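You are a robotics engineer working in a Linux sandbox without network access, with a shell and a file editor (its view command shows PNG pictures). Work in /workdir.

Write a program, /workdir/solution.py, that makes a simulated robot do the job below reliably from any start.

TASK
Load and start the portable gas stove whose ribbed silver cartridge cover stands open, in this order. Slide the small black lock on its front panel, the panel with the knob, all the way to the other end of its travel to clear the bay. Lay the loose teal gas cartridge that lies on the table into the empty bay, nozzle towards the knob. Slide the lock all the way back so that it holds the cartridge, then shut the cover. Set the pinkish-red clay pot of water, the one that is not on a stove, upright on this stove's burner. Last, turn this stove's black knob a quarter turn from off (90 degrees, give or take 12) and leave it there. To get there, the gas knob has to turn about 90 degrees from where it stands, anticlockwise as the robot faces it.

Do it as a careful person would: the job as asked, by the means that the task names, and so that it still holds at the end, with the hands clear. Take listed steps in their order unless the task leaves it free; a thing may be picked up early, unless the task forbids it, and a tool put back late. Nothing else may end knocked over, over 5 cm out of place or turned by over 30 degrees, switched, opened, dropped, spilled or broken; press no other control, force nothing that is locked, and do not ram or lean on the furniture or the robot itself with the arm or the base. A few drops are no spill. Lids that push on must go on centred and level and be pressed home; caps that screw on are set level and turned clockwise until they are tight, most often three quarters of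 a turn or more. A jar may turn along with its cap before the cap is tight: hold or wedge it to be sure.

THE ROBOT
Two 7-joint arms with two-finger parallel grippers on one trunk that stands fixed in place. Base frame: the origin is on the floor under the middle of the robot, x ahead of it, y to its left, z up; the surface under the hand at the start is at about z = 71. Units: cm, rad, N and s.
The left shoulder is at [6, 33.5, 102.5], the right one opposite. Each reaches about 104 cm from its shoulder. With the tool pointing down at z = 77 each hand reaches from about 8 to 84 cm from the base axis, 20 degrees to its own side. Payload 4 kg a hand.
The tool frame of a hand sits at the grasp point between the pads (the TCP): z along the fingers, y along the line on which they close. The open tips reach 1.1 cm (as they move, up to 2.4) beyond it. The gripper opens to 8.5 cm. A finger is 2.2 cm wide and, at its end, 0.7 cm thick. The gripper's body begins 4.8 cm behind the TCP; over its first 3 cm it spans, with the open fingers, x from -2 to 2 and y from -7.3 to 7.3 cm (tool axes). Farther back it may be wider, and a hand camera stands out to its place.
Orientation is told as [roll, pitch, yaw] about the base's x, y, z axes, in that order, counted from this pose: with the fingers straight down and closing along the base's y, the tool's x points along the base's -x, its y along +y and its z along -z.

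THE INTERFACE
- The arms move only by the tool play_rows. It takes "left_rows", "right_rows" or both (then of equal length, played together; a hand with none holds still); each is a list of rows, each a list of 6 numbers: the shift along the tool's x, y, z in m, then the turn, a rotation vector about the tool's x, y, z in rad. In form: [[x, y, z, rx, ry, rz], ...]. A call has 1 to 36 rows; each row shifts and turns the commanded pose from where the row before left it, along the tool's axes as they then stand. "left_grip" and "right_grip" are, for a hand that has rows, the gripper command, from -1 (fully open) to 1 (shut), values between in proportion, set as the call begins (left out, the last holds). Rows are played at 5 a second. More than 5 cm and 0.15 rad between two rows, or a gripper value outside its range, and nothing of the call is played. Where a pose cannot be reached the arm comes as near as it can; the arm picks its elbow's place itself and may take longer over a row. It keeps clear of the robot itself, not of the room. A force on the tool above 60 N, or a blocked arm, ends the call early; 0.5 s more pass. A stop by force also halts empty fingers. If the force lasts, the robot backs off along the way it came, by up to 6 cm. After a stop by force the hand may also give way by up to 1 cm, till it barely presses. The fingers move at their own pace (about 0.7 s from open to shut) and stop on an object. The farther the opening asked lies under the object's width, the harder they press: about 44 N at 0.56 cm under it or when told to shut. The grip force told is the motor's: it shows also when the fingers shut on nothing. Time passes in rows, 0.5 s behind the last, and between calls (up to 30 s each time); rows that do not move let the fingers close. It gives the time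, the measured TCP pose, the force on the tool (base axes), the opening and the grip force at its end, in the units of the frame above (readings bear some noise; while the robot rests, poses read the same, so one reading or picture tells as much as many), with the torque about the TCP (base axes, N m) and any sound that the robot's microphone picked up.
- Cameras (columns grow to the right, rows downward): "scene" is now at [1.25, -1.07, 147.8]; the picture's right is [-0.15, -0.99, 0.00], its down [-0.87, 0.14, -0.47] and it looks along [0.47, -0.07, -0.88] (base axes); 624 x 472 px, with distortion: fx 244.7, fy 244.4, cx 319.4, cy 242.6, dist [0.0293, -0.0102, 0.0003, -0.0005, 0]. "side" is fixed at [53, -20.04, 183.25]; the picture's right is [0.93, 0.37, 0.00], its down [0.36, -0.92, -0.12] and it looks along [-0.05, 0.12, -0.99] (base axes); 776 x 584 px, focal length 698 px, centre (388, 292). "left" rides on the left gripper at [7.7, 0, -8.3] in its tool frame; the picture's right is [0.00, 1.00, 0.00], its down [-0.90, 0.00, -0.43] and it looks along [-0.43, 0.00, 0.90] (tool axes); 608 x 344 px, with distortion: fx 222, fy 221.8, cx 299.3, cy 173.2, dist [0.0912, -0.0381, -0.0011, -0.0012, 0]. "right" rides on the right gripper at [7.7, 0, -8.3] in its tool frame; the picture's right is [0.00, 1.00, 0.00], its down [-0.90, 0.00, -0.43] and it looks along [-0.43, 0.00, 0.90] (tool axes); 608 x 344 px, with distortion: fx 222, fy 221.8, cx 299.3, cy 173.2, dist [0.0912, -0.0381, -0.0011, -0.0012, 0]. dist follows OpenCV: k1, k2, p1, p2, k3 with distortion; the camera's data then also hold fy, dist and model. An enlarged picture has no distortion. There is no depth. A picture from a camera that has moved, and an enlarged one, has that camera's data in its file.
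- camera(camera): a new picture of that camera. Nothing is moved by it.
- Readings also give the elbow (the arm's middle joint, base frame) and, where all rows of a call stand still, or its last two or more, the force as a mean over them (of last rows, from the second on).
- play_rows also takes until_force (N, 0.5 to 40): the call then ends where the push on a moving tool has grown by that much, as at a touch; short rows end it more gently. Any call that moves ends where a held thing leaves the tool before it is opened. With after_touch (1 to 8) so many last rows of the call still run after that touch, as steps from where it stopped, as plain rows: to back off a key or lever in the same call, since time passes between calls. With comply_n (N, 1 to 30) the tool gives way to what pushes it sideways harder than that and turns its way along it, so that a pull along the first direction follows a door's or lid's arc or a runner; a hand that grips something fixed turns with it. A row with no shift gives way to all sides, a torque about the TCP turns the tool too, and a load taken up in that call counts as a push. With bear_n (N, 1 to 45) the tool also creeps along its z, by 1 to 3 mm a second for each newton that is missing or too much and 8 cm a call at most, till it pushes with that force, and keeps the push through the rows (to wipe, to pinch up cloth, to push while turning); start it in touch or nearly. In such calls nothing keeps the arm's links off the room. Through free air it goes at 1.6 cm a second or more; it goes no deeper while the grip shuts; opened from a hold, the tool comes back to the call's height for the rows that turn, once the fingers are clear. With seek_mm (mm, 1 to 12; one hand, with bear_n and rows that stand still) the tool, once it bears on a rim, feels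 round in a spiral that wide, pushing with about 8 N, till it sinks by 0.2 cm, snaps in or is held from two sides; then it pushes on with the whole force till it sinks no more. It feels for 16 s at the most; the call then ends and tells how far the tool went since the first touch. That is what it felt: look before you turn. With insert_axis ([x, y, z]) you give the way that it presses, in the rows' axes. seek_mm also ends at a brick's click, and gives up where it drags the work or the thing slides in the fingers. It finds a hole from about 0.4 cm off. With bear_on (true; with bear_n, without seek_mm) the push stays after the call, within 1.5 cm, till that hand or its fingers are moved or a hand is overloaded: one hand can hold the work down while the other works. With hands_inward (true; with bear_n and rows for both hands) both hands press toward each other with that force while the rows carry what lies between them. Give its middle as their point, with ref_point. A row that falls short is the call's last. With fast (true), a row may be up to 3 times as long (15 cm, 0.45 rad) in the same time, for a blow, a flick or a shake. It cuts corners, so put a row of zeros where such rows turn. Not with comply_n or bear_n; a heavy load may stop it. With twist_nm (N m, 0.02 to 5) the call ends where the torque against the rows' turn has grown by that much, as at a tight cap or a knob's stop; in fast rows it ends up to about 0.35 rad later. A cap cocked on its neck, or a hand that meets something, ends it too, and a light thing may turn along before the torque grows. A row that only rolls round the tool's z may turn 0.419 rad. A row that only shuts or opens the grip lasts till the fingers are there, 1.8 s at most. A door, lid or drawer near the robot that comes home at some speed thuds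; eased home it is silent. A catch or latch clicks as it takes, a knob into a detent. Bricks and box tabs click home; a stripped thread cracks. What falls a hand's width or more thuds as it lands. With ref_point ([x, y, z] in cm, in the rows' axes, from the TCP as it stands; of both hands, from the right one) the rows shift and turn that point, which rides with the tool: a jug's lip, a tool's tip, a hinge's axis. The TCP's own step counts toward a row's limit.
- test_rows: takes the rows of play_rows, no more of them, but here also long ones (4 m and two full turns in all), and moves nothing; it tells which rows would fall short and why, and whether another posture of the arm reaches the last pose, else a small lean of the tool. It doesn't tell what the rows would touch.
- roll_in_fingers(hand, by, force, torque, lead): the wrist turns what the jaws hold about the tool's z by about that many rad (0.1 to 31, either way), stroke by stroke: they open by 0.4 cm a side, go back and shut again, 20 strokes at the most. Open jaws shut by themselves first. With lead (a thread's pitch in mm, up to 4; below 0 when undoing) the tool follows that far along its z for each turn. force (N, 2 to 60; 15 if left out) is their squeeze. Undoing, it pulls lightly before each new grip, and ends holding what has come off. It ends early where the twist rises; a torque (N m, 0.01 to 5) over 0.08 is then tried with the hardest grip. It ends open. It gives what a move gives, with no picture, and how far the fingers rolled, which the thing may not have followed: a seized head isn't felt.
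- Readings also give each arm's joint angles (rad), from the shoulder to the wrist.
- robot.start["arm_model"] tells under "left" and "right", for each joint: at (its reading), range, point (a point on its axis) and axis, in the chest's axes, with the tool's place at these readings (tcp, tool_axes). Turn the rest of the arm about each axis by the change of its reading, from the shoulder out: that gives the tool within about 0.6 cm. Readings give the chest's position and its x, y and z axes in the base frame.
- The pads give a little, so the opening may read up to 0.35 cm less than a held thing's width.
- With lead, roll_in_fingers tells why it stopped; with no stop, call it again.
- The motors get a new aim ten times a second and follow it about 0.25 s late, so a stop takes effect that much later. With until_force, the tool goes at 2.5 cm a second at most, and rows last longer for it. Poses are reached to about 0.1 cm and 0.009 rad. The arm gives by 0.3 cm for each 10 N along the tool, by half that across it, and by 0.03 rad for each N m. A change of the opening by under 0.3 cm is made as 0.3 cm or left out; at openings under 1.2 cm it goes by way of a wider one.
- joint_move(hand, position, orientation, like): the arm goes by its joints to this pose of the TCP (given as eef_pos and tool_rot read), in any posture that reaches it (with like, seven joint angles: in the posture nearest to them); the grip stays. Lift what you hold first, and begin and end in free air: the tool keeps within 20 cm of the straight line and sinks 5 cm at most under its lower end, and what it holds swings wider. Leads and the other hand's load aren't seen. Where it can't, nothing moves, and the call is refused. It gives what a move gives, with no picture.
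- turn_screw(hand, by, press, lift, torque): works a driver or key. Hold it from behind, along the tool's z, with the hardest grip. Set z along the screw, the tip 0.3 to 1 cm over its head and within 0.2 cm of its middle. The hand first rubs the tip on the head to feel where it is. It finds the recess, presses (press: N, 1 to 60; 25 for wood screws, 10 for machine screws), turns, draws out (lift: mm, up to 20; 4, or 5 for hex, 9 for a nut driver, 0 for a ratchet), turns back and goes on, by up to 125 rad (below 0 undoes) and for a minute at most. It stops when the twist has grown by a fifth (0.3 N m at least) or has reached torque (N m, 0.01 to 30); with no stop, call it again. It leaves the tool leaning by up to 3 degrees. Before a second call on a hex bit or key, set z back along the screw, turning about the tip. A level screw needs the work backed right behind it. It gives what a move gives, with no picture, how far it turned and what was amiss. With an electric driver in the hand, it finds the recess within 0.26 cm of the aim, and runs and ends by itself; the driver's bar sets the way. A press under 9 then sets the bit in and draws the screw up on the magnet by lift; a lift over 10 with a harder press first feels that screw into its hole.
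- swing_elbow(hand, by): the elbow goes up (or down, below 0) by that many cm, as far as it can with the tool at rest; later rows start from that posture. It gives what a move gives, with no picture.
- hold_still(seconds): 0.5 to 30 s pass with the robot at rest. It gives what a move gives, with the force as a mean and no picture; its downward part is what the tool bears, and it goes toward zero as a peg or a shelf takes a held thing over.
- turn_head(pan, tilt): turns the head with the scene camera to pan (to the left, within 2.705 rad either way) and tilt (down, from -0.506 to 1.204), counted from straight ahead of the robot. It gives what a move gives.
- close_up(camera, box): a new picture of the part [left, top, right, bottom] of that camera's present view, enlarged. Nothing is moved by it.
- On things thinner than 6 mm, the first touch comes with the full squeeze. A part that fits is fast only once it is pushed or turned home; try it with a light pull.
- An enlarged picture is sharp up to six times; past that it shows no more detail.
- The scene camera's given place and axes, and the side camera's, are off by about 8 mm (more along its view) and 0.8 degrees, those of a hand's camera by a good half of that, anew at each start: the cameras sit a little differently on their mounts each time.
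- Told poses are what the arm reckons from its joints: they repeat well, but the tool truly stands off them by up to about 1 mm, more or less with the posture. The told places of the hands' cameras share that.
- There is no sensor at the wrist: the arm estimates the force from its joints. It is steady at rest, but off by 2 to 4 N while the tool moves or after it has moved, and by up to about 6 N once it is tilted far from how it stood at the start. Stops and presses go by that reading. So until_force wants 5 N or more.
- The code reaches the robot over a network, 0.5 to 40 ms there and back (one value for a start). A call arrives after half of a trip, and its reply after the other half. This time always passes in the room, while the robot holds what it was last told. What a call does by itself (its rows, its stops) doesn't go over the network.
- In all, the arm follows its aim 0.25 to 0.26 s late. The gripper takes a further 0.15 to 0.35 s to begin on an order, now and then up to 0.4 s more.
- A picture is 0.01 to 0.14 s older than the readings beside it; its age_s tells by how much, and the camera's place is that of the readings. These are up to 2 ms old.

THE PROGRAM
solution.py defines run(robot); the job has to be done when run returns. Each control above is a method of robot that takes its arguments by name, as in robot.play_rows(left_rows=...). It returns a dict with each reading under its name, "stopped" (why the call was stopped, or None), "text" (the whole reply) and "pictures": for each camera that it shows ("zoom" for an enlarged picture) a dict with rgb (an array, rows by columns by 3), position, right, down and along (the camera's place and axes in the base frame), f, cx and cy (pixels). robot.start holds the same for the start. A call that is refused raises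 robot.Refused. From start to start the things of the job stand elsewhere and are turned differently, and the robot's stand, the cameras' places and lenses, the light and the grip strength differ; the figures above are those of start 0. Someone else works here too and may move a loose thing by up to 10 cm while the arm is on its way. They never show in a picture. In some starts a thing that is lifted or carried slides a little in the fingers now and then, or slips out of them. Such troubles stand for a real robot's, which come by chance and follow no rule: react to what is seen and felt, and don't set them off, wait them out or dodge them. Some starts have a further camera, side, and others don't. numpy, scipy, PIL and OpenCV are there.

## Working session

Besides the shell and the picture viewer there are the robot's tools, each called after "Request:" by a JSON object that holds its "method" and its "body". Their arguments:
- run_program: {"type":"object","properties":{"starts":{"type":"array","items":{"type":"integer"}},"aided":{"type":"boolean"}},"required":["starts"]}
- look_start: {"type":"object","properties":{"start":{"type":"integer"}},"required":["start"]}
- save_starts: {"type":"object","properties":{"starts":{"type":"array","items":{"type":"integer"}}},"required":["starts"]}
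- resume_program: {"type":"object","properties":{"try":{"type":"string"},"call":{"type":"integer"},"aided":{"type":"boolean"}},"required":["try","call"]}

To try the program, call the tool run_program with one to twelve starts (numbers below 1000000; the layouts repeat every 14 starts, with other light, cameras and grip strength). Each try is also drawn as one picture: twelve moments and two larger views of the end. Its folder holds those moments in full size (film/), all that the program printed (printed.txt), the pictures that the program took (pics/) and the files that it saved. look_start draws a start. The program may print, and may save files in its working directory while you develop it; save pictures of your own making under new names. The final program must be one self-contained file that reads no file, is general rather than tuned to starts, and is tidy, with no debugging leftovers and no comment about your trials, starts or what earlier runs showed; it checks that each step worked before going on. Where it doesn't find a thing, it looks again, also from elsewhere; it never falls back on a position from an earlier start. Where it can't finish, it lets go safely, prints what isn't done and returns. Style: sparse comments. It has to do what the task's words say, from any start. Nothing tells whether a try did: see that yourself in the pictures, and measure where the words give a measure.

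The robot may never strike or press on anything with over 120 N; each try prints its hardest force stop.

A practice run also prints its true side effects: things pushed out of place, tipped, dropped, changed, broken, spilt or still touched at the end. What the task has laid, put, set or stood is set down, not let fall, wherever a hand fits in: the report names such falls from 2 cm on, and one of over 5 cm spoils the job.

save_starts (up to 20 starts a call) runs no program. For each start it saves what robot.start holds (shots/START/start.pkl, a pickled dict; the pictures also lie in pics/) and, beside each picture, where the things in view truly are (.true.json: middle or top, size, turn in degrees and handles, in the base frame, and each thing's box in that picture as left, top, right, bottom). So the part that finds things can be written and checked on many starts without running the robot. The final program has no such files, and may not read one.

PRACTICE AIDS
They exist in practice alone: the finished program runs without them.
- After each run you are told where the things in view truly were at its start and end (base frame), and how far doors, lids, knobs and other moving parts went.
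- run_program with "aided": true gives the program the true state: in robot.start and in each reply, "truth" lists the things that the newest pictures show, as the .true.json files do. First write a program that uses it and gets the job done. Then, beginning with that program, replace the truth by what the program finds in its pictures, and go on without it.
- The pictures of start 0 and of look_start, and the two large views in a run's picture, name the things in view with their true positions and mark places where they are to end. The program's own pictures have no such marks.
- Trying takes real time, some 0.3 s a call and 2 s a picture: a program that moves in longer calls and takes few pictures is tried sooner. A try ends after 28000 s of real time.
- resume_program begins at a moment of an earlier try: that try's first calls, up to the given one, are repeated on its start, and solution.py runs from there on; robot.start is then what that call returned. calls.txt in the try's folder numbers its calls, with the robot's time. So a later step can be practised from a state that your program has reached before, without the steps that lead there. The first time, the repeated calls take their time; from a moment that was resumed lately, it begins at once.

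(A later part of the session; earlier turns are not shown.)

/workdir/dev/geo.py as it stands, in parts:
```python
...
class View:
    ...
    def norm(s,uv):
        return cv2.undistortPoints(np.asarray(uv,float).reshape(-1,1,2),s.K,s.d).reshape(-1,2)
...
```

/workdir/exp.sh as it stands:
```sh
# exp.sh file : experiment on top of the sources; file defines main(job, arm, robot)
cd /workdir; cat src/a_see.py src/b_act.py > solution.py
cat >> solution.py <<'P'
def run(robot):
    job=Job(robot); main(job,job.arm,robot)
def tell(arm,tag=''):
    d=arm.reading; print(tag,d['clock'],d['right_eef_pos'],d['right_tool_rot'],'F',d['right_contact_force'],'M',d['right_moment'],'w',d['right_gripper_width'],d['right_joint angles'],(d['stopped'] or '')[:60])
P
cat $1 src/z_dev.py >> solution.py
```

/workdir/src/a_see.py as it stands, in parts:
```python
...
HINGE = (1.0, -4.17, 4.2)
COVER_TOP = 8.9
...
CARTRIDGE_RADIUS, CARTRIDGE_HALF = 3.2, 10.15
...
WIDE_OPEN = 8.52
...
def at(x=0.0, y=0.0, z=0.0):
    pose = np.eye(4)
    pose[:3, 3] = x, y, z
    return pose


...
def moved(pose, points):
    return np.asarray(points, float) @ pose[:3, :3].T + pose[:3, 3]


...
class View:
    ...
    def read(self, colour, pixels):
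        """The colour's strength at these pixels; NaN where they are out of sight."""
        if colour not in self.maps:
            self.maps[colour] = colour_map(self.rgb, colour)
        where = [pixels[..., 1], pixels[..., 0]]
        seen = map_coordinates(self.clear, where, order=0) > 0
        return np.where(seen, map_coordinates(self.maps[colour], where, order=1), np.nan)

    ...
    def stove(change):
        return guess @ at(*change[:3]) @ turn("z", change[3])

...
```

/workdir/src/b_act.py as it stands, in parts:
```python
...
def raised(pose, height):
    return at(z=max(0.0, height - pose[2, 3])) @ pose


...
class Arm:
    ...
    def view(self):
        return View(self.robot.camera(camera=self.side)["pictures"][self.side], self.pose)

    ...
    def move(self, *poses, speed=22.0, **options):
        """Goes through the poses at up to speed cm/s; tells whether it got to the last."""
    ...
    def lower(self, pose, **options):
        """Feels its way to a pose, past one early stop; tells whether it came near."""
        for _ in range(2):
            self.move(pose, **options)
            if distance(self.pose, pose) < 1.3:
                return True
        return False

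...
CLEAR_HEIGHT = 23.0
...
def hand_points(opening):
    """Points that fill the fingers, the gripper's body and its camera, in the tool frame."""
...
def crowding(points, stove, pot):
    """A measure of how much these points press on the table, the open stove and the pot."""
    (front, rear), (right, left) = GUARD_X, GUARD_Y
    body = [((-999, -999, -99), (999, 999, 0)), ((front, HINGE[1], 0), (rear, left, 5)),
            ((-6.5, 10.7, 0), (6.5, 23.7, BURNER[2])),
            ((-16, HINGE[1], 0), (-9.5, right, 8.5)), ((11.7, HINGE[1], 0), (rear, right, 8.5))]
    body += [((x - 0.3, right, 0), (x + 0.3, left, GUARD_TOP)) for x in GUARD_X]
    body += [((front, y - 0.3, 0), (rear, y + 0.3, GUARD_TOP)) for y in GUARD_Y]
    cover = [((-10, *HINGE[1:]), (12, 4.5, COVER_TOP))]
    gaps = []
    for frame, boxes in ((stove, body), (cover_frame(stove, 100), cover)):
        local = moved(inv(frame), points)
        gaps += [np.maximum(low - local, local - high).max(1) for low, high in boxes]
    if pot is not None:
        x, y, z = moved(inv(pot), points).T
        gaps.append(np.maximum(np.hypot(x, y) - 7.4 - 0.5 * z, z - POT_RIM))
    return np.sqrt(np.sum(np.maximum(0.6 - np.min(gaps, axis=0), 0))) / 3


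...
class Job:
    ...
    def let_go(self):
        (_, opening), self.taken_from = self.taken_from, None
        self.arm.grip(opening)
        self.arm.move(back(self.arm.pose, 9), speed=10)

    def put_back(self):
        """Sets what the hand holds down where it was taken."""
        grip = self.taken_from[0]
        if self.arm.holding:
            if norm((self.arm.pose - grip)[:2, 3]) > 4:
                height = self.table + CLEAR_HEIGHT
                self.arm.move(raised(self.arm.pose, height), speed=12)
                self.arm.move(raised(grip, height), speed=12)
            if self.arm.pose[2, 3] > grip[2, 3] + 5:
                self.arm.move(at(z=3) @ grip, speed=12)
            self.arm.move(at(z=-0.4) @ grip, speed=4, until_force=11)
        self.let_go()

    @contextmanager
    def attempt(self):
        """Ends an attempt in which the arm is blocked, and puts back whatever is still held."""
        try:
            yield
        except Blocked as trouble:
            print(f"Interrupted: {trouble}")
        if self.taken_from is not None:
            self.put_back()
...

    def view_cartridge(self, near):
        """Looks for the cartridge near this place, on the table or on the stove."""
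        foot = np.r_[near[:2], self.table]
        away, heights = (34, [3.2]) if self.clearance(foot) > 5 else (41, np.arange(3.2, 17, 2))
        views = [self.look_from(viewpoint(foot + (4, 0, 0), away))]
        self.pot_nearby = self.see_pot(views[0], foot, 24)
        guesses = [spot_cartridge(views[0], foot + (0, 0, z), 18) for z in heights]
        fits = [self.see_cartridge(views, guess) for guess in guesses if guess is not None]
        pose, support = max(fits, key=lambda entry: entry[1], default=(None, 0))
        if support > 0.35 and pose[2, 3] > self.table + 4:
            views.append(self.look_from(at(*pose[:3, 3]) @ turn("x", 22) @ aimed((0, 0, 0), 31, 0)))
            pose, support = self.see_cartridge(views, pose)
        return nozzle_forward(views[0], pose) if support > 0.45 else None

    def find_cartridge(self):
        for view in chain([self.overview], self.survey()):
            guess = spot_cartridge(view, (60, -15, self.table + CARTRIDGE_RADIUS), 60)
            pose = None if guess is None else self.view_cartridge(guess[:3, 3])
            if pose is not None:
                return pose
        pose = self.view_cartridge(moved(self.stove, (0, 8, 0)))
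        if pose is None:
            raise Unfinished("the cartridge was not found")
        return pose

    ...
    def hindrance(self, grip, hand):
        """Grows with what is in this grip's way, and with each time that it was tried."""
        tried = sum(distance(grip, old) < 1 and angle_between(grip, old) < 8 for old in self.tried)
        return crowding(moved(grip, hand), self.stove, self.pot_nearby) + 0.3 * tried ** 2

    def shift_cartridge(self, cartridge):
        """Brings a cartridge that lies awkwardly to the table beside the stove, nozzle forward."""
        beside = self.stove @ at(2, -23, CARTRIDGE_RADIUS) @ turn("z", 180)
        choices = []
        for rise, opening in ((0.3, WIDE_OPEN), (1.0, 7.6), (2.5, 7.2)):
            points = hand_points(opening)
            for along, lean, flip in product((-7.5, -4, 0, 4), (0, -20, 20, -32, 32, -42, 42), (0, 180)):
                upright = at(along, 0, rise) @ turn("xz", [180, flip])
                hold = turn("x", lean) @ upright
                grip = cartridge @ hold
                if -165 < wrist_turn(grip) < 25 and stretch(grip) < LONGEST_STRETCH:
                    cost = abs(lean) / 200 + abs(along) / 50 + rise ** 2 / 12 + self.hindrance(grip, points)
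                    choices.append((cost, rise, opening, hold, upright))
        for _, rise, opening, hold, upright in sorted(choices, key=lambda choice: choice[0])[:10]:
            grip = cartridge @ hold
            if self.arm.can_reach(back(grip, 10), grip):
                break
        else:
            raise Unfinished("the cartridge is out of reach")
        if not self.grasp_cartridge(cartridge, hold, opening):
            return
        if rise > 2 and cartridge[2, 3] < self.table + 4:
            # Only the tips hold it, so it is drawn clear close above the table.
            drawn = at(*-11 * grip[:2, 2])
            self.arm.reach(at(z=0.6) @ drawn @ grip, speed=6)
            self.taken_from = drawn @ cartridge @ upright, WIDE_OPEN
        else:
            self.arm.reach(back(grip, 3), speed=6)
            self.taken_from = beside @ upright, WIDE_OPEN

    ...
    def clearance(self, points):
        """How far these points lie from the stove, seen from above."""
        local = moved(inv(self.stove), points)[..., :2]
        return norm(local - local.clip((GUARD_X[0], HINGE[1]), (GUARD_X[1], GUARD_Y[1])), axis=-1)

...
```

View /tmp/a.png

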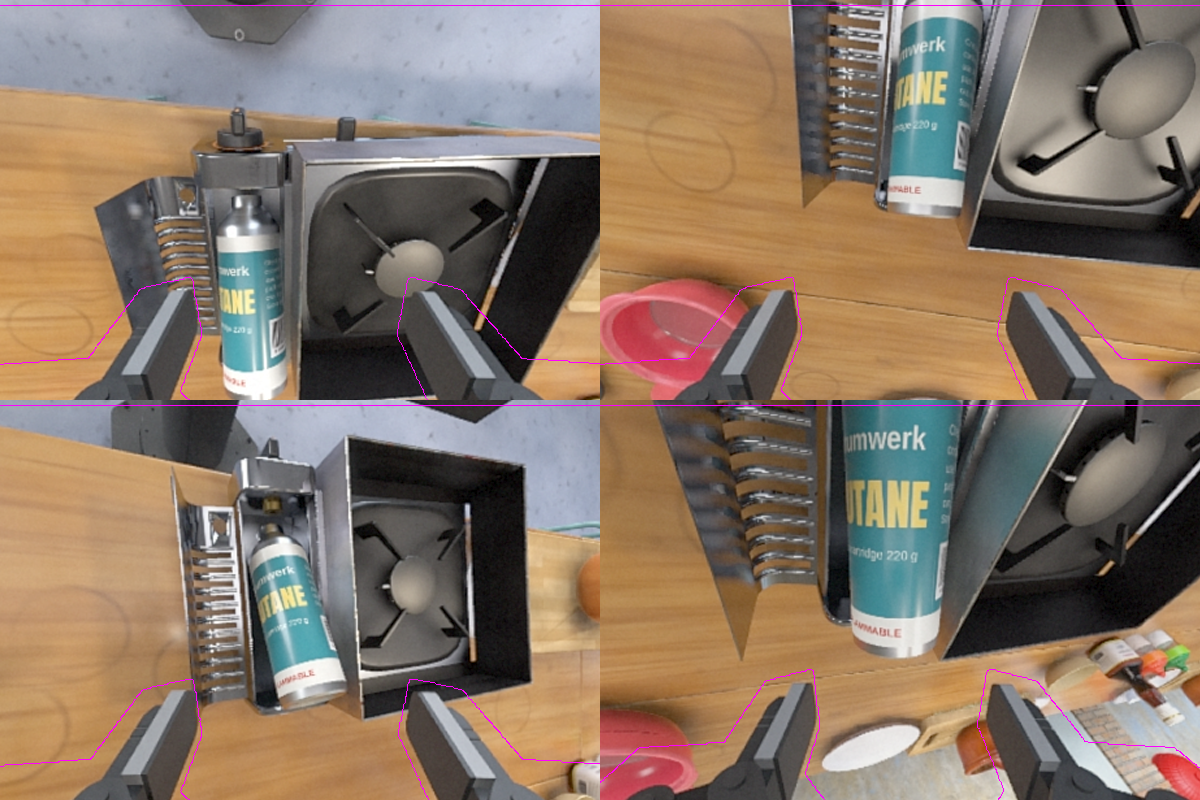

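```bash
cd /workdir; python - <<'E'
s=open('src/b_act.py').read()
def rep(a,b,n=1):
    global s
    assert s.count(a)>=1,a
    s=s.replace(a,b)
rep("cover = [((-10, *HINGE[1:]), (12, 4.5, COVER_TOP))]","cover = [((-10, *HINGE[1:]), (12, -3.6, COVER_TOP)), ((-10, HINGE[1], 8.4), (12, 4.5, COVER_TOP))]")
rep('''        for rise, opening in ((0.3, WIDE_OPEN), (1.0, 7.6), (2.5, 7.2)):
            points = hand_points(opening)
            for along, lean, flip in product((-7.5, -4, 0, 4), (0, -20, 20, -32, 32, -42, 42), (0, 180)):
''','''        on_table = cartridge[2, 3] < self.table + 4
        for rise, opening in [(0.3, WIDE_OPEN), (0.4, 7.5), (1.2, 7.5)] + [(2.5, 7.2)] * int(on_table):
            points = hand_points(opening)
            for along, lean, flip in product((-7.8, -4, 0, 4), range(-42, 43, 14), (0, 180)):
''')
rep("cost = abs(lean) / 200 + abs(along) / 50 + rise ** 2 / 12 + self.hindrance(grip, points)","cost = (abs(lean) / 200 + abs(along) / 50 + rise ** 2 / 10 - opening / 8\n                            + self.hindrance(grip, points))")
rep("if rise > 2 and cartridge[2, 3] < self.table + 4:","if rise > 2:")
a=s.index('    def put_back(self):'); b=s.index('    @contextmanager')
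s=s[:a]+'''    def put_back(self):
        """Sets what the hand holds down where it was taken."""
        grip, height = self.taken_from[0], self.table + CLEAR_HEIGHT
        way = [at(z=3) @ grip] if self.arm.pose[2, 3] > grip[2, 3] + 5 else []
        if norm((self.arm.pose - grip)[:2, 3]) > 4:
            way = [raised(self.arm.pose, height), raised(grip, height), at(z=3) @ grip]
        for pose in way:
            if self.arm.holding:
                self.arm.move(pose, speed=12)
        if self.arm.holding:
            self.arm.lower(at(z=-0.3) @ grip, speed=4, until_force=10)
        self.let_go()

'''+s[b:]
rep('''            pose = None if guess is None else self.view_cartridge(guess[:3, 3])
''','''            pose = None if guess is None else self.view_cartridge(guess[:3, 3], view.pose[:3, 3])
''')
rep("self.view_cartridge(moved(self.stove, (0, 8, 0)))","self.view_cartridge(*moved(self.stove, [(0, 8, 0), (0, 8, 99)]))")
rep('''    def view_cartridge(self, near):
        """Looks for the cartridge near this place, on the table or on the stove."""
        foot = np.r_[near[:2], self.table]
        away, heights = (34, [3.2]) if self.clearance(foot) > 5 else (41, np.arange(3.2, 17, 2))
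''','''    def view_cartridge(self, near, eye):
        """Looks for the cartridge on the line from the eye to this place on the table."""
        away, heights = 34, [CARTRIDGE_RADIUS]
        higher = near + (eye - near) * 6 / (eye - near)[2]
        if min(self.clearance(near), self.clearance(higher)) < 5:
            near, away, heights = higher, 41, np.arange(CARTRIDGE_RADIUS, 17, 2)
        foot = np.r_[near[:2], self.table]
''')
open('src/b_act.py','w').write(s)
E
(echo "SEED=2; RANGE=(3,12)"; cat dev/drop.py) > /tmp/e.py; sh exp.sh /tmp/e.py; python -c "import solution"
```

```text
(no output)
```

Request:
{"method": "resume_program", "body": {"try": "020_start7", "call": 34, "aided": true}}

```text
start 7: the program ran to its end; ended at 183 s after 100 calls; force stops 0; side effects: stove gas was dropped, not set down; picture: runs/026_start7/film.png
truly, at the start (base frame, cm): cartridge lock middle [43.9, 6.1, 78.2], slid to 4.2 (shut 0.0, open 4.2); gas cartridge middle [52.8, -17.0, 74.2], turned -90.0 degrees; first stove cartridge bay top [51.1, 4.2, 72.9], turned -86.0 degrees; cartridge cover middle [51.8, -4.2, 77.3], turned to 100.0 degrees (shut 0.0, open 100.0); clay pot middle [91.0, -22.9, 74.5], turned -132.0 degrees; first stove burner top [48.7, 21.2, 80.9], turned -86.0 degrees; gas knob middle [36.0, 2.9, 76.1], turned to 0.0 degrees (shut 0.0, open 100.0); wind guard middle [48.7, 21.2, 80.9], turned -86.0 degrees; gas stove middle [49.0, 16.4, 76.0], turned -86.0 degrees; folded hand towel middle [46.1, 43.1, 72.2], its own corners [[36.7, 48.3, 71.3], [36.6, 47.5, 71.9], [35.7, 46.6, 72.4], [37.3, 48.3, 73.0]], 27% lying open
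truly, at the end (base frame, cm): cartridge lock middle [43.6, 10.3, 78.2], slid to 0.0 (shut 0.0, open 4.2); gas cartridge middle [51.1, 3.9, 76.2], turned 94.0 degrees; cartridge cover middle [51.8, -4.2, 77.3], turned to 100.0 degrees (shut 0.0, open 100.0); clay pot middle [91.0, -22.9, 74.5], turned -132.0 degrees; first stove burner top [48.7, 21.2, 80.9], turned -86.0 degrees; gas knob middle [36.0, 3.0, 76.1], turned to 0.0 degrees (shut 0.0, open 100.0); wind guard middle [48.7, 21.2, 80.9], turned -86.0 degrees; gas stove middle [49.0, 16.4, 76.0], turned -86.0 degrees; wooden pestle middle [48.1, 67.2, 85.1], turned -100.0 degrees; folded hand towel middle [46.1, 43.1, 72.2], its own corners [[36.7, 48.3, 71.3], [36.6, 47.5, 71.9], [35.7, 46.6, 72.4], [37.3, 48.3, 73.0]], 27% lying open; wooden mortar middle [46.7, 70.4, 79.4], turned -50.0 degrees
truly, parts that move: cartridge lock slides from 0 (shut) to 42 (open) mm: 42 at the start, -0 to 42 on the way, 0 at the end; cartridge cover turns from 0 (shut) to 100 (open) degrees: 100 at the start, 100 to 100 on the way, 100 at the end; gas knob turns from 0 (shut) to 100 (open) degrees: 0 at the start, 0 to 0 on the way, 0 at the end
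   taken after 0 extra
0 drop at [  8.7 -15.7  23.4] -> ([0.9, -23.4, 3.3], -164.0, 90) cover 100.0 # 40
   taken after 2 extra
1 drop at [ 8.3 -4.3 24.1] -> ([1.0, -0.4, 5.2], 94.0, 90) cover 100.0 # 96
seated
```

```bash
cd /workdir && ls && cat build.sh exp.sh && wc -l src/*.py && cat src/a_see.py
```

```text
build.sh
dev
exp.sh
lg
pics
runs
shots
solution.py
src
start0
cd /workdir
if [ "$1" = final ]; then cat src/a_see.py src/b_act.py > solution.py; else cat src/a_see.py src/b_act.py src/z_dev.py > solution.py; fi
python -c "import solution" && wc -l solution.py
# exp.sh file : experiment on top of the sources; file defines main(job, arm, robot)
cd /workdir; cat src/a_see.py src/b_act.py > solution.py
cat >> solution.py <<'P'
def run(robot):
    job=Job(robot); main(job,job.arm,robot)
def tell(arm,tag=''):
    d=arm.reading; print(tag,d['clock'],d['right_eef_pos'],d['right_tool_rot'],'F',d['right_contact_force'],'M',d['right_moment'],'w',d['right_gripper_width'],d['right_joint angles'],(d['stopped'] or '')[:60])
P
cat $1 src/z_dev.py >> solution.py
  438 src/a_see.py
  744 src/b_act.py
   55 src/z_dev.py
 1237 total
"""Load and light a portable gas stove with the right arm.

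Lengths are in cm, angles in degrees, poses are 4x4 matrices.
Stove frame: origin on the table under the bay's centre line, level with the burner;
x from the front panel to the back, y from the bay to the burner, z up.
Cartridge frame: origin at its middle, x toward the nozzle.
Pot frame: origin under its foot, x through its ears.
"""
from collections import namedtuple
from contextlib import contextmanager
from itertools import chain, product

import cv2
import numpy as np
from numpy.linalg import inv, norm
from scipy.ndimage import gaussian_filter1d, map_coordinates
from scipy.optimize import least_squares
from scipy.spatial.transform import Rotation

TABLE_ABOUT = 71.0
GUARD_X, GUARD_Y, GUARD_TOP = (-13.0, 13.0), (4.86, 29.67), 13.28
SIGN_X, SIGN_Y, SIGN_Z = -12.78, (11.66, 25.1), (2.85, 4.48)
RING, RING_RADIUS = (-13.12, 0.02, 5.13), 2.34
BURNER = (0.0, 17.2, 9.9)
BAY_MIDDLE = (1.06, 0.0, 5.15)
LOCK_HOLDING, LOCK_CLEAR = 5.45, 9.65
HINGE = (1.0, -4.17, 4.2)
COVER_TOP = 8.9
KNOB_HEIGHT, KNOB_FACE, KNOB_LENGTH = 5.13, -15.98, 4.6
CARTRIDGE_RADIUS, CARTRIDGE_HALF = 3.2, 10.15
LABEL_RADIUS, LABEL_ENDS = 3.3, (-6.91, 4.35)
POT_RADIUS, POT_RIM, EAR_REACH, EAR_HALF_ANGLE = 10.1, 7.0, 1.06, 26.5
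POT_BELLY = [(7.5, 0.6), (8.3, 1.7), (9.05, 3.0), (9.6, 4.3)]
POT_LIP = [(10.14, 6.4), (10.08, 7.0)]
WIDE_OPEN = 8.52


# ---------------------------------------------------------------- poses

def at(x=0.0, y=0.0, z=0.0):
    pose = np.eye(4)
    pose[:3, 3] = x, y, z
    return pose


def turn(axes, degrees):
    pose = np.eye(4)
    pose[:3, :3] = Rotation.from_euler(axes, degrees, degrees=True).as_matrix()
    return pose


def nudge(change):
    pose = at(*change[:3])
    pose[:3, :3] = cv2.Rodrigues(np.radians(change[3:]))[0]
    return pose


def moved(pose, points):
    return np.asarray(points, float) @ pose[:3, :3].T + pose[:3, 3]


def distance(a, b):
    return norm(a[:3, 3] - b[:3, 3])


def angle_between(a, b):
    return np.degrees(Rotation.from_matrix(a[:3, :3].T @ b[:3, :3]).magnitude())


def heading(direction):
    return np.degrees(np.arctan2(direction[1], direction[0]))


def grid(xs, ys, zs):
    return np.stack(np.meshgrid(xs, ys, zs, indexing="ij"), -1).astype(float)


def fingertip(opening):
    """How far the tips reach beyond the TCP; the fingers swing on 5.7 cm links."""
    return np.sqrt(5.715 ** 2 - (opening / 2 - 0.5) ** 2) - 3.2


DOWN = turn("y", 180)
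PAD_SIDE = at(1.1) @ turn("xz", [90, 90])


# ---------------------------------------------------------------- pictures

def colour_map(rgb, name):
    """About 1 where the picture has the named colour and 0 where it has not."""
    r, g, b = np.moveaxis(rgb.astype(np.float32), -1, 0)
    total = r + g + b + 40
    usual = np.median(total)
    if name == "dark":
        return 1.5 - total / (0.5 * usual)
    if name == "grey":
        return (b - 0.5 * r) / (0.12 * usual)
    if name == "orange":
        return (r - b) / (0.2 * usual)
    if name == "blue":
        return ((b - r) / total - 0.08) / 0.15
    if name == "flame":
        return (b - r) / (0.25 * usual)
    if name == "teal":
        teal = (np.minimum(g, b) - r) / total / 0.15
        return cv2.morphologyEx(teal, cv2.MORPH_CLOSE, np.ones((5, 5)))
    return (np.minimum(r - g, 0.5 * (r - g) + 2 * (b - g)) / total - 0.02) / 0.1


class View:
    def __init__(self, picture, tool=None):
        self.rgb, self.tool = picture["rgb"], tool
        self.pose = at(*picture["position"])
        axes = np.column_stack([picture[key] for key in ("right", "down", "along")])
        self.pose[:3, :3] = Rotation.from_matrix(axes).as_matrix()
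        self.focal = np.array([picture["f"], picture.get("fy", picture["f"])])
        self.centre = np.array([picture["cx"], picture["cy"]]) - 0.5
        self.lens = picture.get("dist", np.zeros(5))
        self.clear = np.zeros(self.rgb.shape[:2], np.uint8)
        self.clear[3:-3, 3:-3] = 1
        self.maps = {}

    def project(self, pose, points):
        local = moved(inv(self.pose) @ pose, points)
        x, y = np.moveaxis(local[..., :2] / np.maximum(local[..., 2:], 0.1), -1, 0).clip(-9, 9)
        k1, k2, p1, p2, k3 = self.lens
        r2 = np.minimum(x * x + y * y, 2.8)
        gain = 1 + r2 * (k1 + r2 * (k2 + r2 * k3))
        bent = [x * gain + 2 * p1 * x * y + p2 * (r2 + 2 * x * x),
                y * gain + 2 * p2 * x * y + p1 * (r2 + 2 * y * y)]
        return np.stack(bent, -1) * self.focal + self.centre

    def correct(self, mount):
        self.pose = self.tool @ mount @ inv(self.tool) @ self.pose

    def hide_fingers(self, opening):
        half, tip = opening / 2, fingertip(opening)
        pad = [(half, tip), (half + 1.4, tip - 0.6), (half + 1.5, tip - 4.5), (half, tip - 4.5)]
        links = [(half - 0.2, tip - 4), (half + 3, tip - 4.2), (7.3, -6), (0, -6)]
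        for side in (-1, 1):
            for outline, depth in ((pad, 1.3), (links, 2.0)):
                corners = [(x, side * y, z) for y, z in outline for x in (-depth, depth)]
                hull = cv2.convexHull(np.int32(self.project(self.tool, corners)))
                cv2.fillConvexPoly(self.clear, hull, 0)
        self.clear = cv2.erode(self.clear, np.ones((5, 5), np.uint8))

    def read(self, colour, pixels):
        """The colour's strength at these pixels; NaN where they are out of sight."""
        if colour not in self.maps:
            self.maps[colour] = colour_map(self.rgb, colour)
        where = [pixels[..., 1], pixels[..., 0]]
        seen = map_coordinates(self.clear, where, order=0) > 0
        return np.where(seen, map_coordinates(self.maps[colour], where, order=1), np.nan)

    def sample(self, colour, pose, points):
        return self.read(colour, self.project(pose, points))


# ---------------------------------------------------------------- outlines

# The colour lies inside the edge, or along it where the edge is a thin stripe.
Edge = namedtuple("Edge", "points outward colour stripe", defaults=[False])


def polygon(corners, colour, spacing):
    corners = np.array(corners, float)
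    edges = []
    for a, b in zip(corners, np.roll(corners, -1, 0)):
        count = max(2, round(norm(b - a) / spacing))
        points = np.linspace(a, b, count + 2)[1:-1]
        outward = (a + b) / 2 - corners.mean(0)
        edges.append(Edge(points, np.tile(outward / norm(outward), (count, 1)), colour))
    return edges


def around_x(angles):
    return np.column_stack([0 * angles, np.cos(angles), np.sin(angles)])


def around_z(degrees):
    return np.roll(around_x(np.radians(degrees)), -1, 1)


def pad_outline(opening):
    """The grey side faces of both pads, in the frame PAD_SIDE."""
    inner, outer = opening / 2 + 0.19, opening / 2 + 0.72
    base, tip = fingertip(opening) - 3.76, fingertip(opening) - 0.3
    corners = np.array([(inner, base, 0), (outer, base, 0), (outer, tip, 0), (inner, tip, 0)])
    return [edge for side in (-1, 1) for edge in polygon(corners * [side, 1, 1], "grey", 0.2)]


def guard_outline(eye):
    """The wind guard's rim, where the eye sees the black inside of its walls."""
    (front, rear), (right, left) = GUARD_X, GUARD_Y
    corners = [(front, right), (rear, right), (rear, left), (front, left)]
    edges = polygon([(x, y, GUARD_TOP) for x, y in corners], "dark", 0.6)
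    return [edge for edge in edges if (edge.points[0] - eye) @ edge.outward[0] > 2]


def stove_outline(eye):
    """From above, the wind guard's rim; from the front, the blue sign and the knob's ring."""
    if eye[0] > -24:
        return guard_outline(eye)
    (right, left), (low, high) = SIGN_Y, SIGN_Z
    sign = [(SIGN_X, right, low), (SIGN_X, left, low), (SIGN_X, left, high), (SIGN_X, right, high)]
    radial = around_x(np.arctan2(eye[2] - KNOB_HEIGHT, eye[1]) + np.linspace(-1.5, 1.5, 50))
    ring = Edge(RING_RADIUS * radial + RING, radial, "orange", True)
    return polygon(sign, "blue", 0.3)[1:] + [ring]


def facing_side(eye, shares):
    """Directions round the cartridge: 0 faces the eye, -1 and 1 are its flanks."""
    half = np.arccos(min(0.9, LABEL_RADIUS / norm(eye[1:])))
    return around_x(np.arctan2(eye[2], eye[1]) + half * np.asarray(shares))


def label_ends(eye):
    arc = LABEL_RADIUS * facing_side(eye, np.linspace(-0.8, 0.8, 20))
    return [Edge(arc + (end, 0, 0), np.tile([np.sign(end), 0, 0], (20, 1)), "teal") for end in LABEL_ENDS]


def label_outline(eye):
    along = np.linspace(*LABEL_ENDS, 32)[1:-1, None] * [1, 0, 0]
    return label_ends(eye) + [Edge(along + LABEL_RADIUS * radial, np.tile(radial, (30, 1)), "teal")
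                              for radial in facing_side(eye, (-1, 1))]


def pot_outline(eye):
    """In each direction round the pot's middle, the point of it that stands out farthest."""
    angles = np.arange(0.0, 360.0)
    off_ear = ((angles + 90) % 180 - 90) / EAR_HALF_ANGLE
    ears = EAR_REACH * np.maximum(1 - off_ear ** 2, 0)[:, None] ** 0.7
    rings = [around_z(angles) * radius + (0, 0, z) for radius, z in POT_BELLY]
    rings += [around_z(angles) * (radius + ears) + (0, 0, z) for radius, z in POT_LIP]
    points, middle = np.vstack(rings), np.array([0, 0, 4.0])
    rays = (points - eye) / norm(points - eye, axis=1, keepdims=True)
    side = np.cross(middle - eye, (0, 0, 1))
    up = np.cross(side, middle - eye) / norm(middle - eye)
    sectors = np.degrees(np.arctan2(rays @ up, rays @ side)) // 3
    order = np.lexsort((rays @ (middle - eye), sectors))
    points = points[order[np.unique(sectors[order], return_index=True)[1]]]
    return [Edge(points, (points - middle) / POT_RADIUS, "red")]


def cover_outline(eye):
    """The red patches on the shut cover."""
    patches = [((-6.7, -4.1), (-1.4, 3.5)), ((3.5, 6.5), (-1.4, -0.2)), ((7.1, 10.6), (1.4, 3.5))]
    return [edge for (x0, x1), (y0, y1) in patches for edge in polygon(
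        [(x, y, COVER_TOP) for x, y in ((x0, y0), (x1, y0), (x1, y1), (x0, y1))], "orange", 0.3)]


def mark_outline(eye):
    points = np.linspace((KNOB_FACE, 0, 0.8), (KNOB_FACE, 0, 1.8), 12)
    return [Edge(points, np.tile([0, 1, 0], (12, 1)), "orange", True)]


# ---------------------------------------------------------------- matching

def search(view, edges, frames, span, step, gap):
    """Slides a flat outline over each frame's xy plane; gives the best contrast and its pose."""
    points = np.vstack([edge.points for edge in edges])
    outward = np.vstack([edge.outward for edge in edges])
    middle = points.mean(0)
    size = int(np.abs(points - middle).max() / step + gap / step) + 2
    kernel = np.zeros((2 * size + 1, 2 * size + 1), np.float32)
    for sign in (1, -1):
        cells = np.rint((points - middle - sign * gap * outward)[:, :2] / step).astype(int) + size
        np.add.at(kernel, tuple(cells.T), sign / len(points))
    ticks = step * np.arange(-int(span / step) - size, int(span / step) + size + 1)
    plane = grid(ticks, ticks, [0])[:, :, 0]
    best = (0.0, frames[0])
    for frame in frames:
        flat = np.nan_to_num(view.sample(edges[0].colour, frame, plane + middle)).clip(0, 1)
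        score = cv2.filter2D(cv2.blur(flat, (3, 3)), -1, kernel)[size:-size, size:-size]
        i, j = np.unravel_index(score.argmax(), score.shape)
        if score[i, j] > best[0]:
            best = (score[i, j], frame @ at(ticks[i + size], ticks[j + size]))
    return best


def snap(view, pose, edge, reach):
    """Looks across an edge for its place in the picture: pixels, normals, found, in sight."""
    pixels = view.project(pose, edge.points)
    along = np.gradient(pixels, axis=0)
    along /= norm(along, axis=1, keepdims=True) + 1e-9
    across = along[:, ::-1] * [1, -1]
    outward = view.project(pose, edge.points + 0.1 * edge.outward) - pixels
    across *= np.sign((across * outward).sum(1, keepdims=True))
    margin = 24 if edge.stripe else 12
    offsets = np.arange(-4 * reach - margin, 4 * reach + margin + 1) / 4
    scan = pixels[:, None] + offsets[:, None] * across[:, None]
    profile = np.mean([view.read(edge.colour, scan + k * along[:, None]) for k in (-1, 0, 1)], 0)
    if edge.stripe:
        strength = -130 * gaussian_filter1d(profile, 8, order=2, truncate=3, mode="nearest")
    else:
        strength = -12 * gaussian_filter1d(profile, 4, order=1, truncate=3, mode="nearest")
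    strength, offsets = strength[:, margin:-margin], offsets[margin:-margin]
    in_sight = np.isfinite(strength[:, len(offsets) // 2])
    strength = np.nan_to_num(strength) * (1 - 0.4 * (offsets / reach) ** 2)
    peak = strength.argmax(1)
    found = in_sight & (strength.max(1) > 0.12) & (np.abs(offsets[peak]) < reach)
    return pixels + offsets[peak, None] * across, across, found, in_sight


def fit(sightings, place, spread, reaches=(8, 5, 3, 3)):
    """Adjusts the numbers that place(numbers, view) turns into a pose till the outlines match.

    sightings are (view, outline) pairs; spread tells how far from zero each number may lie.
    Gives the numbers and the share of the outline in sight that matches in the worst view.
    """
    def misses(scaled):
        return [((view.project(place(scaled * spread, view), points) - pixels) * across).sum(1)
                for view, points, pixels, across in matches]

    def costs(scaled):
        return np.r_[reach / 4 * np.arctan(np.concatenate(misses(scaled)) * 4 / reach), scaled]

    scaled = np.zeros(len(spread))
    for reach in reaches:
        matches, in_sight = [], []
        for view, outline in sightings:
            pose = place(scaled * spread, view)
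            snaps = [(edge.points, *snap(view, pose, edge, reach))
                     for edge in outline((inv(pose) @ view.pose)[:3, 3])]
            points, pixels, across, found, seen = map(np.concatenate, zip(*snaps))
            matches.append((view, points[found], pixels[found], across[found]))
            in_sight.append(max(seen.sum(), 20))
        scaled = least_squares(costs, scaled).x
    matching = [np.sum(np.abs(miss) < 1.5) for miss in misses(scaled)]
    return scaled * spread, min(np.divide(matching, in_sight))


def fit_pose(sightings, guess, spread, **options):
    change, support = fit(sightings, lambda change, view: guess @ nudge(change), spread, **options)
    return guess @ nudge(change), support


def mount_by_pads(views, openings):
    """The hand camera's correction, in the tool frame, that lays the pads on their pictures."""
    tool = views[0].tool
    planes = [tool @ PAD_SIDE @ at(z=depth) for depth in np.arange(-1.8, 1.9, 0.1)]
    _, guess = search(views[0], pad_outline(openings[0]), planes, 2.2, 0.05, 0.13)
    sightings = [(view, lambda eye, opening=opening: pad_outline(opening))
                 for view, opening in zip(views, openings)]
    pads, support = fit_pose(sightings, guess, [1, 1, 1, 0.1, 0.1, 0.1], reaches=(4, 3, 2))
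    return PAD_SIDE @ inv(pads) @ tool, support


def fit_stove_and_mount(views, guess):
    """The pads leave the camera's turn about them open; views of the level stove settle it."""
    def twist(change):
        return at(1.1) @ nudge([0, 0, 0, *change[4:]]) @ at(-1.1)

    def stove(change):
        return guess @ at(*change[:3]) @ turn("z", change[3])

    change, support = fit([(view, stove_outline) for view in views],
                          lambda change, view: view.tool @ inv(view.tool @ twist(change)) @ stove(change),
                          [1, 1, 1, 2, 0.2, 0.2, 0.2])
    return stove(change), twist(change), support


def spot_stove(view, near, span, yaws, eye=BURNER):
    frames = [near @ at(y=BURNER[1]) @ turn("z", yaw) @ at(y=-BURNER[1]) for yaw in yaws]
    contrast, pose = search(view, guard_outline(eye), frames, span, 0.5, 0.9)
    return pose if contrast > 0.4 else None


def spot_cartridge(view, near, span):
    flat = [(LABEL_ENDS[0], -3.2, 0), (LABEL_ENDS[1], -3.2, 0),
            (LABEL_ENDS[1], 3.2, 0), (LABEL_ENDS[0], 3.2, 0)]
    frames = [at(*near) @ turn("z", yaw) for yaw in range(0, 180, 6)]
    contrast, pose = search(view, polygon(flat, "teal", 0.4), frames, span, 0.4, 0.9)
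    return pose if contrast > 0.35 else None


def nozzle_forward(view, pose):
    """The label fits either way round; at the nozzle's end its white border is narrower."""
    def nozzle_there(way):
        arc = CARTRIDGE_RADIUS * facing_side((inv(way) @ view.pose)[:3, 3], np.linspace(-0.7, 0.7, 21))
        border, beyond = (view.sample("dark", way, [arc + (LABEL_ENDS[1] + x, 0, 0) for x in xs])
                          for xs in ((0.5, 0.7, 0.9), (1.6, 1.8, 2.0)))
        wood = view.sample("orange", way, grid(np.linspace(8.3, 9.4, 6), [-0.4, 0, 0.4], [0]))
        return np.percentile(np.nan_to_num(abs(border - beyond)), 60) - np.nan_to_num(wood, nan=0.5).mean()

    return max(pose, pose @ at(sum(LABEL_ENDS)) @ turn("z", 180), key=nozzle_there)


def spot_pot(view, near, span):
    radial = around_z(np.arange(0, 360, 3))
    rim = Edge(POT_RADIUS * radial + (0, 0, POT_RIM), radial, "red")
    contrast, pose = search(view, [rim], [at(*near)], span, 0.4, 1.2)
    return pose if contrast > 0.55 else None


def cover_frame(stove, angle):
    return stove @ at(*HINGE) @ turn("x", angle) @ inv(at(*HINGE))


def knob_frame(stove, angle):
    return stove @ at(z=KNOB_HEIGHT) @ turn("x", -angle)


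def lock_place(view, stove):
    """Where along the panel the lock's black tab stands out against the table, or None."""
    places = np.arange(LOCK_HOLDING - 0.6, LOCK_CLEAR + 0.6, 0.05)
    across = np.arange(-1.2, 1.21, 0.1)
    weights = np.where(np.abs(across) < 0.75, 1 / 15, -1 / 10)
    strip = grid([-14.7, -14.45, -14.2], across, [6.0])[:, :, 0]
    contrast = np.nan_to_num([view.sample("dark", stove @ at(y=y), strip).mean(0) @ weights
                              for y in places])
    return places[contrast.argmax()] if contrast.max() > 0.15 else None


def cover_angle(view, stove):
    """How far a nearly shut cover stands open, or None."""
    (angle,), support = fit([(view, cover_outline)], lambda x, view: cover_frame(stove, x[0]), [5])
    return angle if support > 0.5 else None


def knob_angle(view, stove):
    """The turn of the knob's orange mark from off, or None."""
    def contrast(angle):
        strip = grid([KNOB_FACE], [-0.4, 0, 0.4], np.linspace(0.8, 1.8, 8))[0]
        left, middle, right = view.sample("orange", knob_frame(stove, angle), strip)
        return np.nan_to_num(middle - np.maximum(left, right)).mean()

    guess = max(range(-8, 110, 2), key=contrast)
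    change, support = fit([(view, mark_outline)],
                          lambda x, view: knob_frame(stove, guess + x[0]) @ at(y=x[1]),
                          [10, 0.2], reaches=(4, 3))
    return guess + change[0] if contrast(guess) > 0.15 and support > 0.45 else None


def flame_seen(view, stove):
    radial = around_z(np.arange(0, 360, 2))
    ring = [radial * radius + (0, BURNER[1], z) for radius in (3.5, 4, 4.5, 5) for z in (7.5, 8.2, 8.9)]
    return np.sum(view.sample("flame", stove, ring) > 0.5)
```

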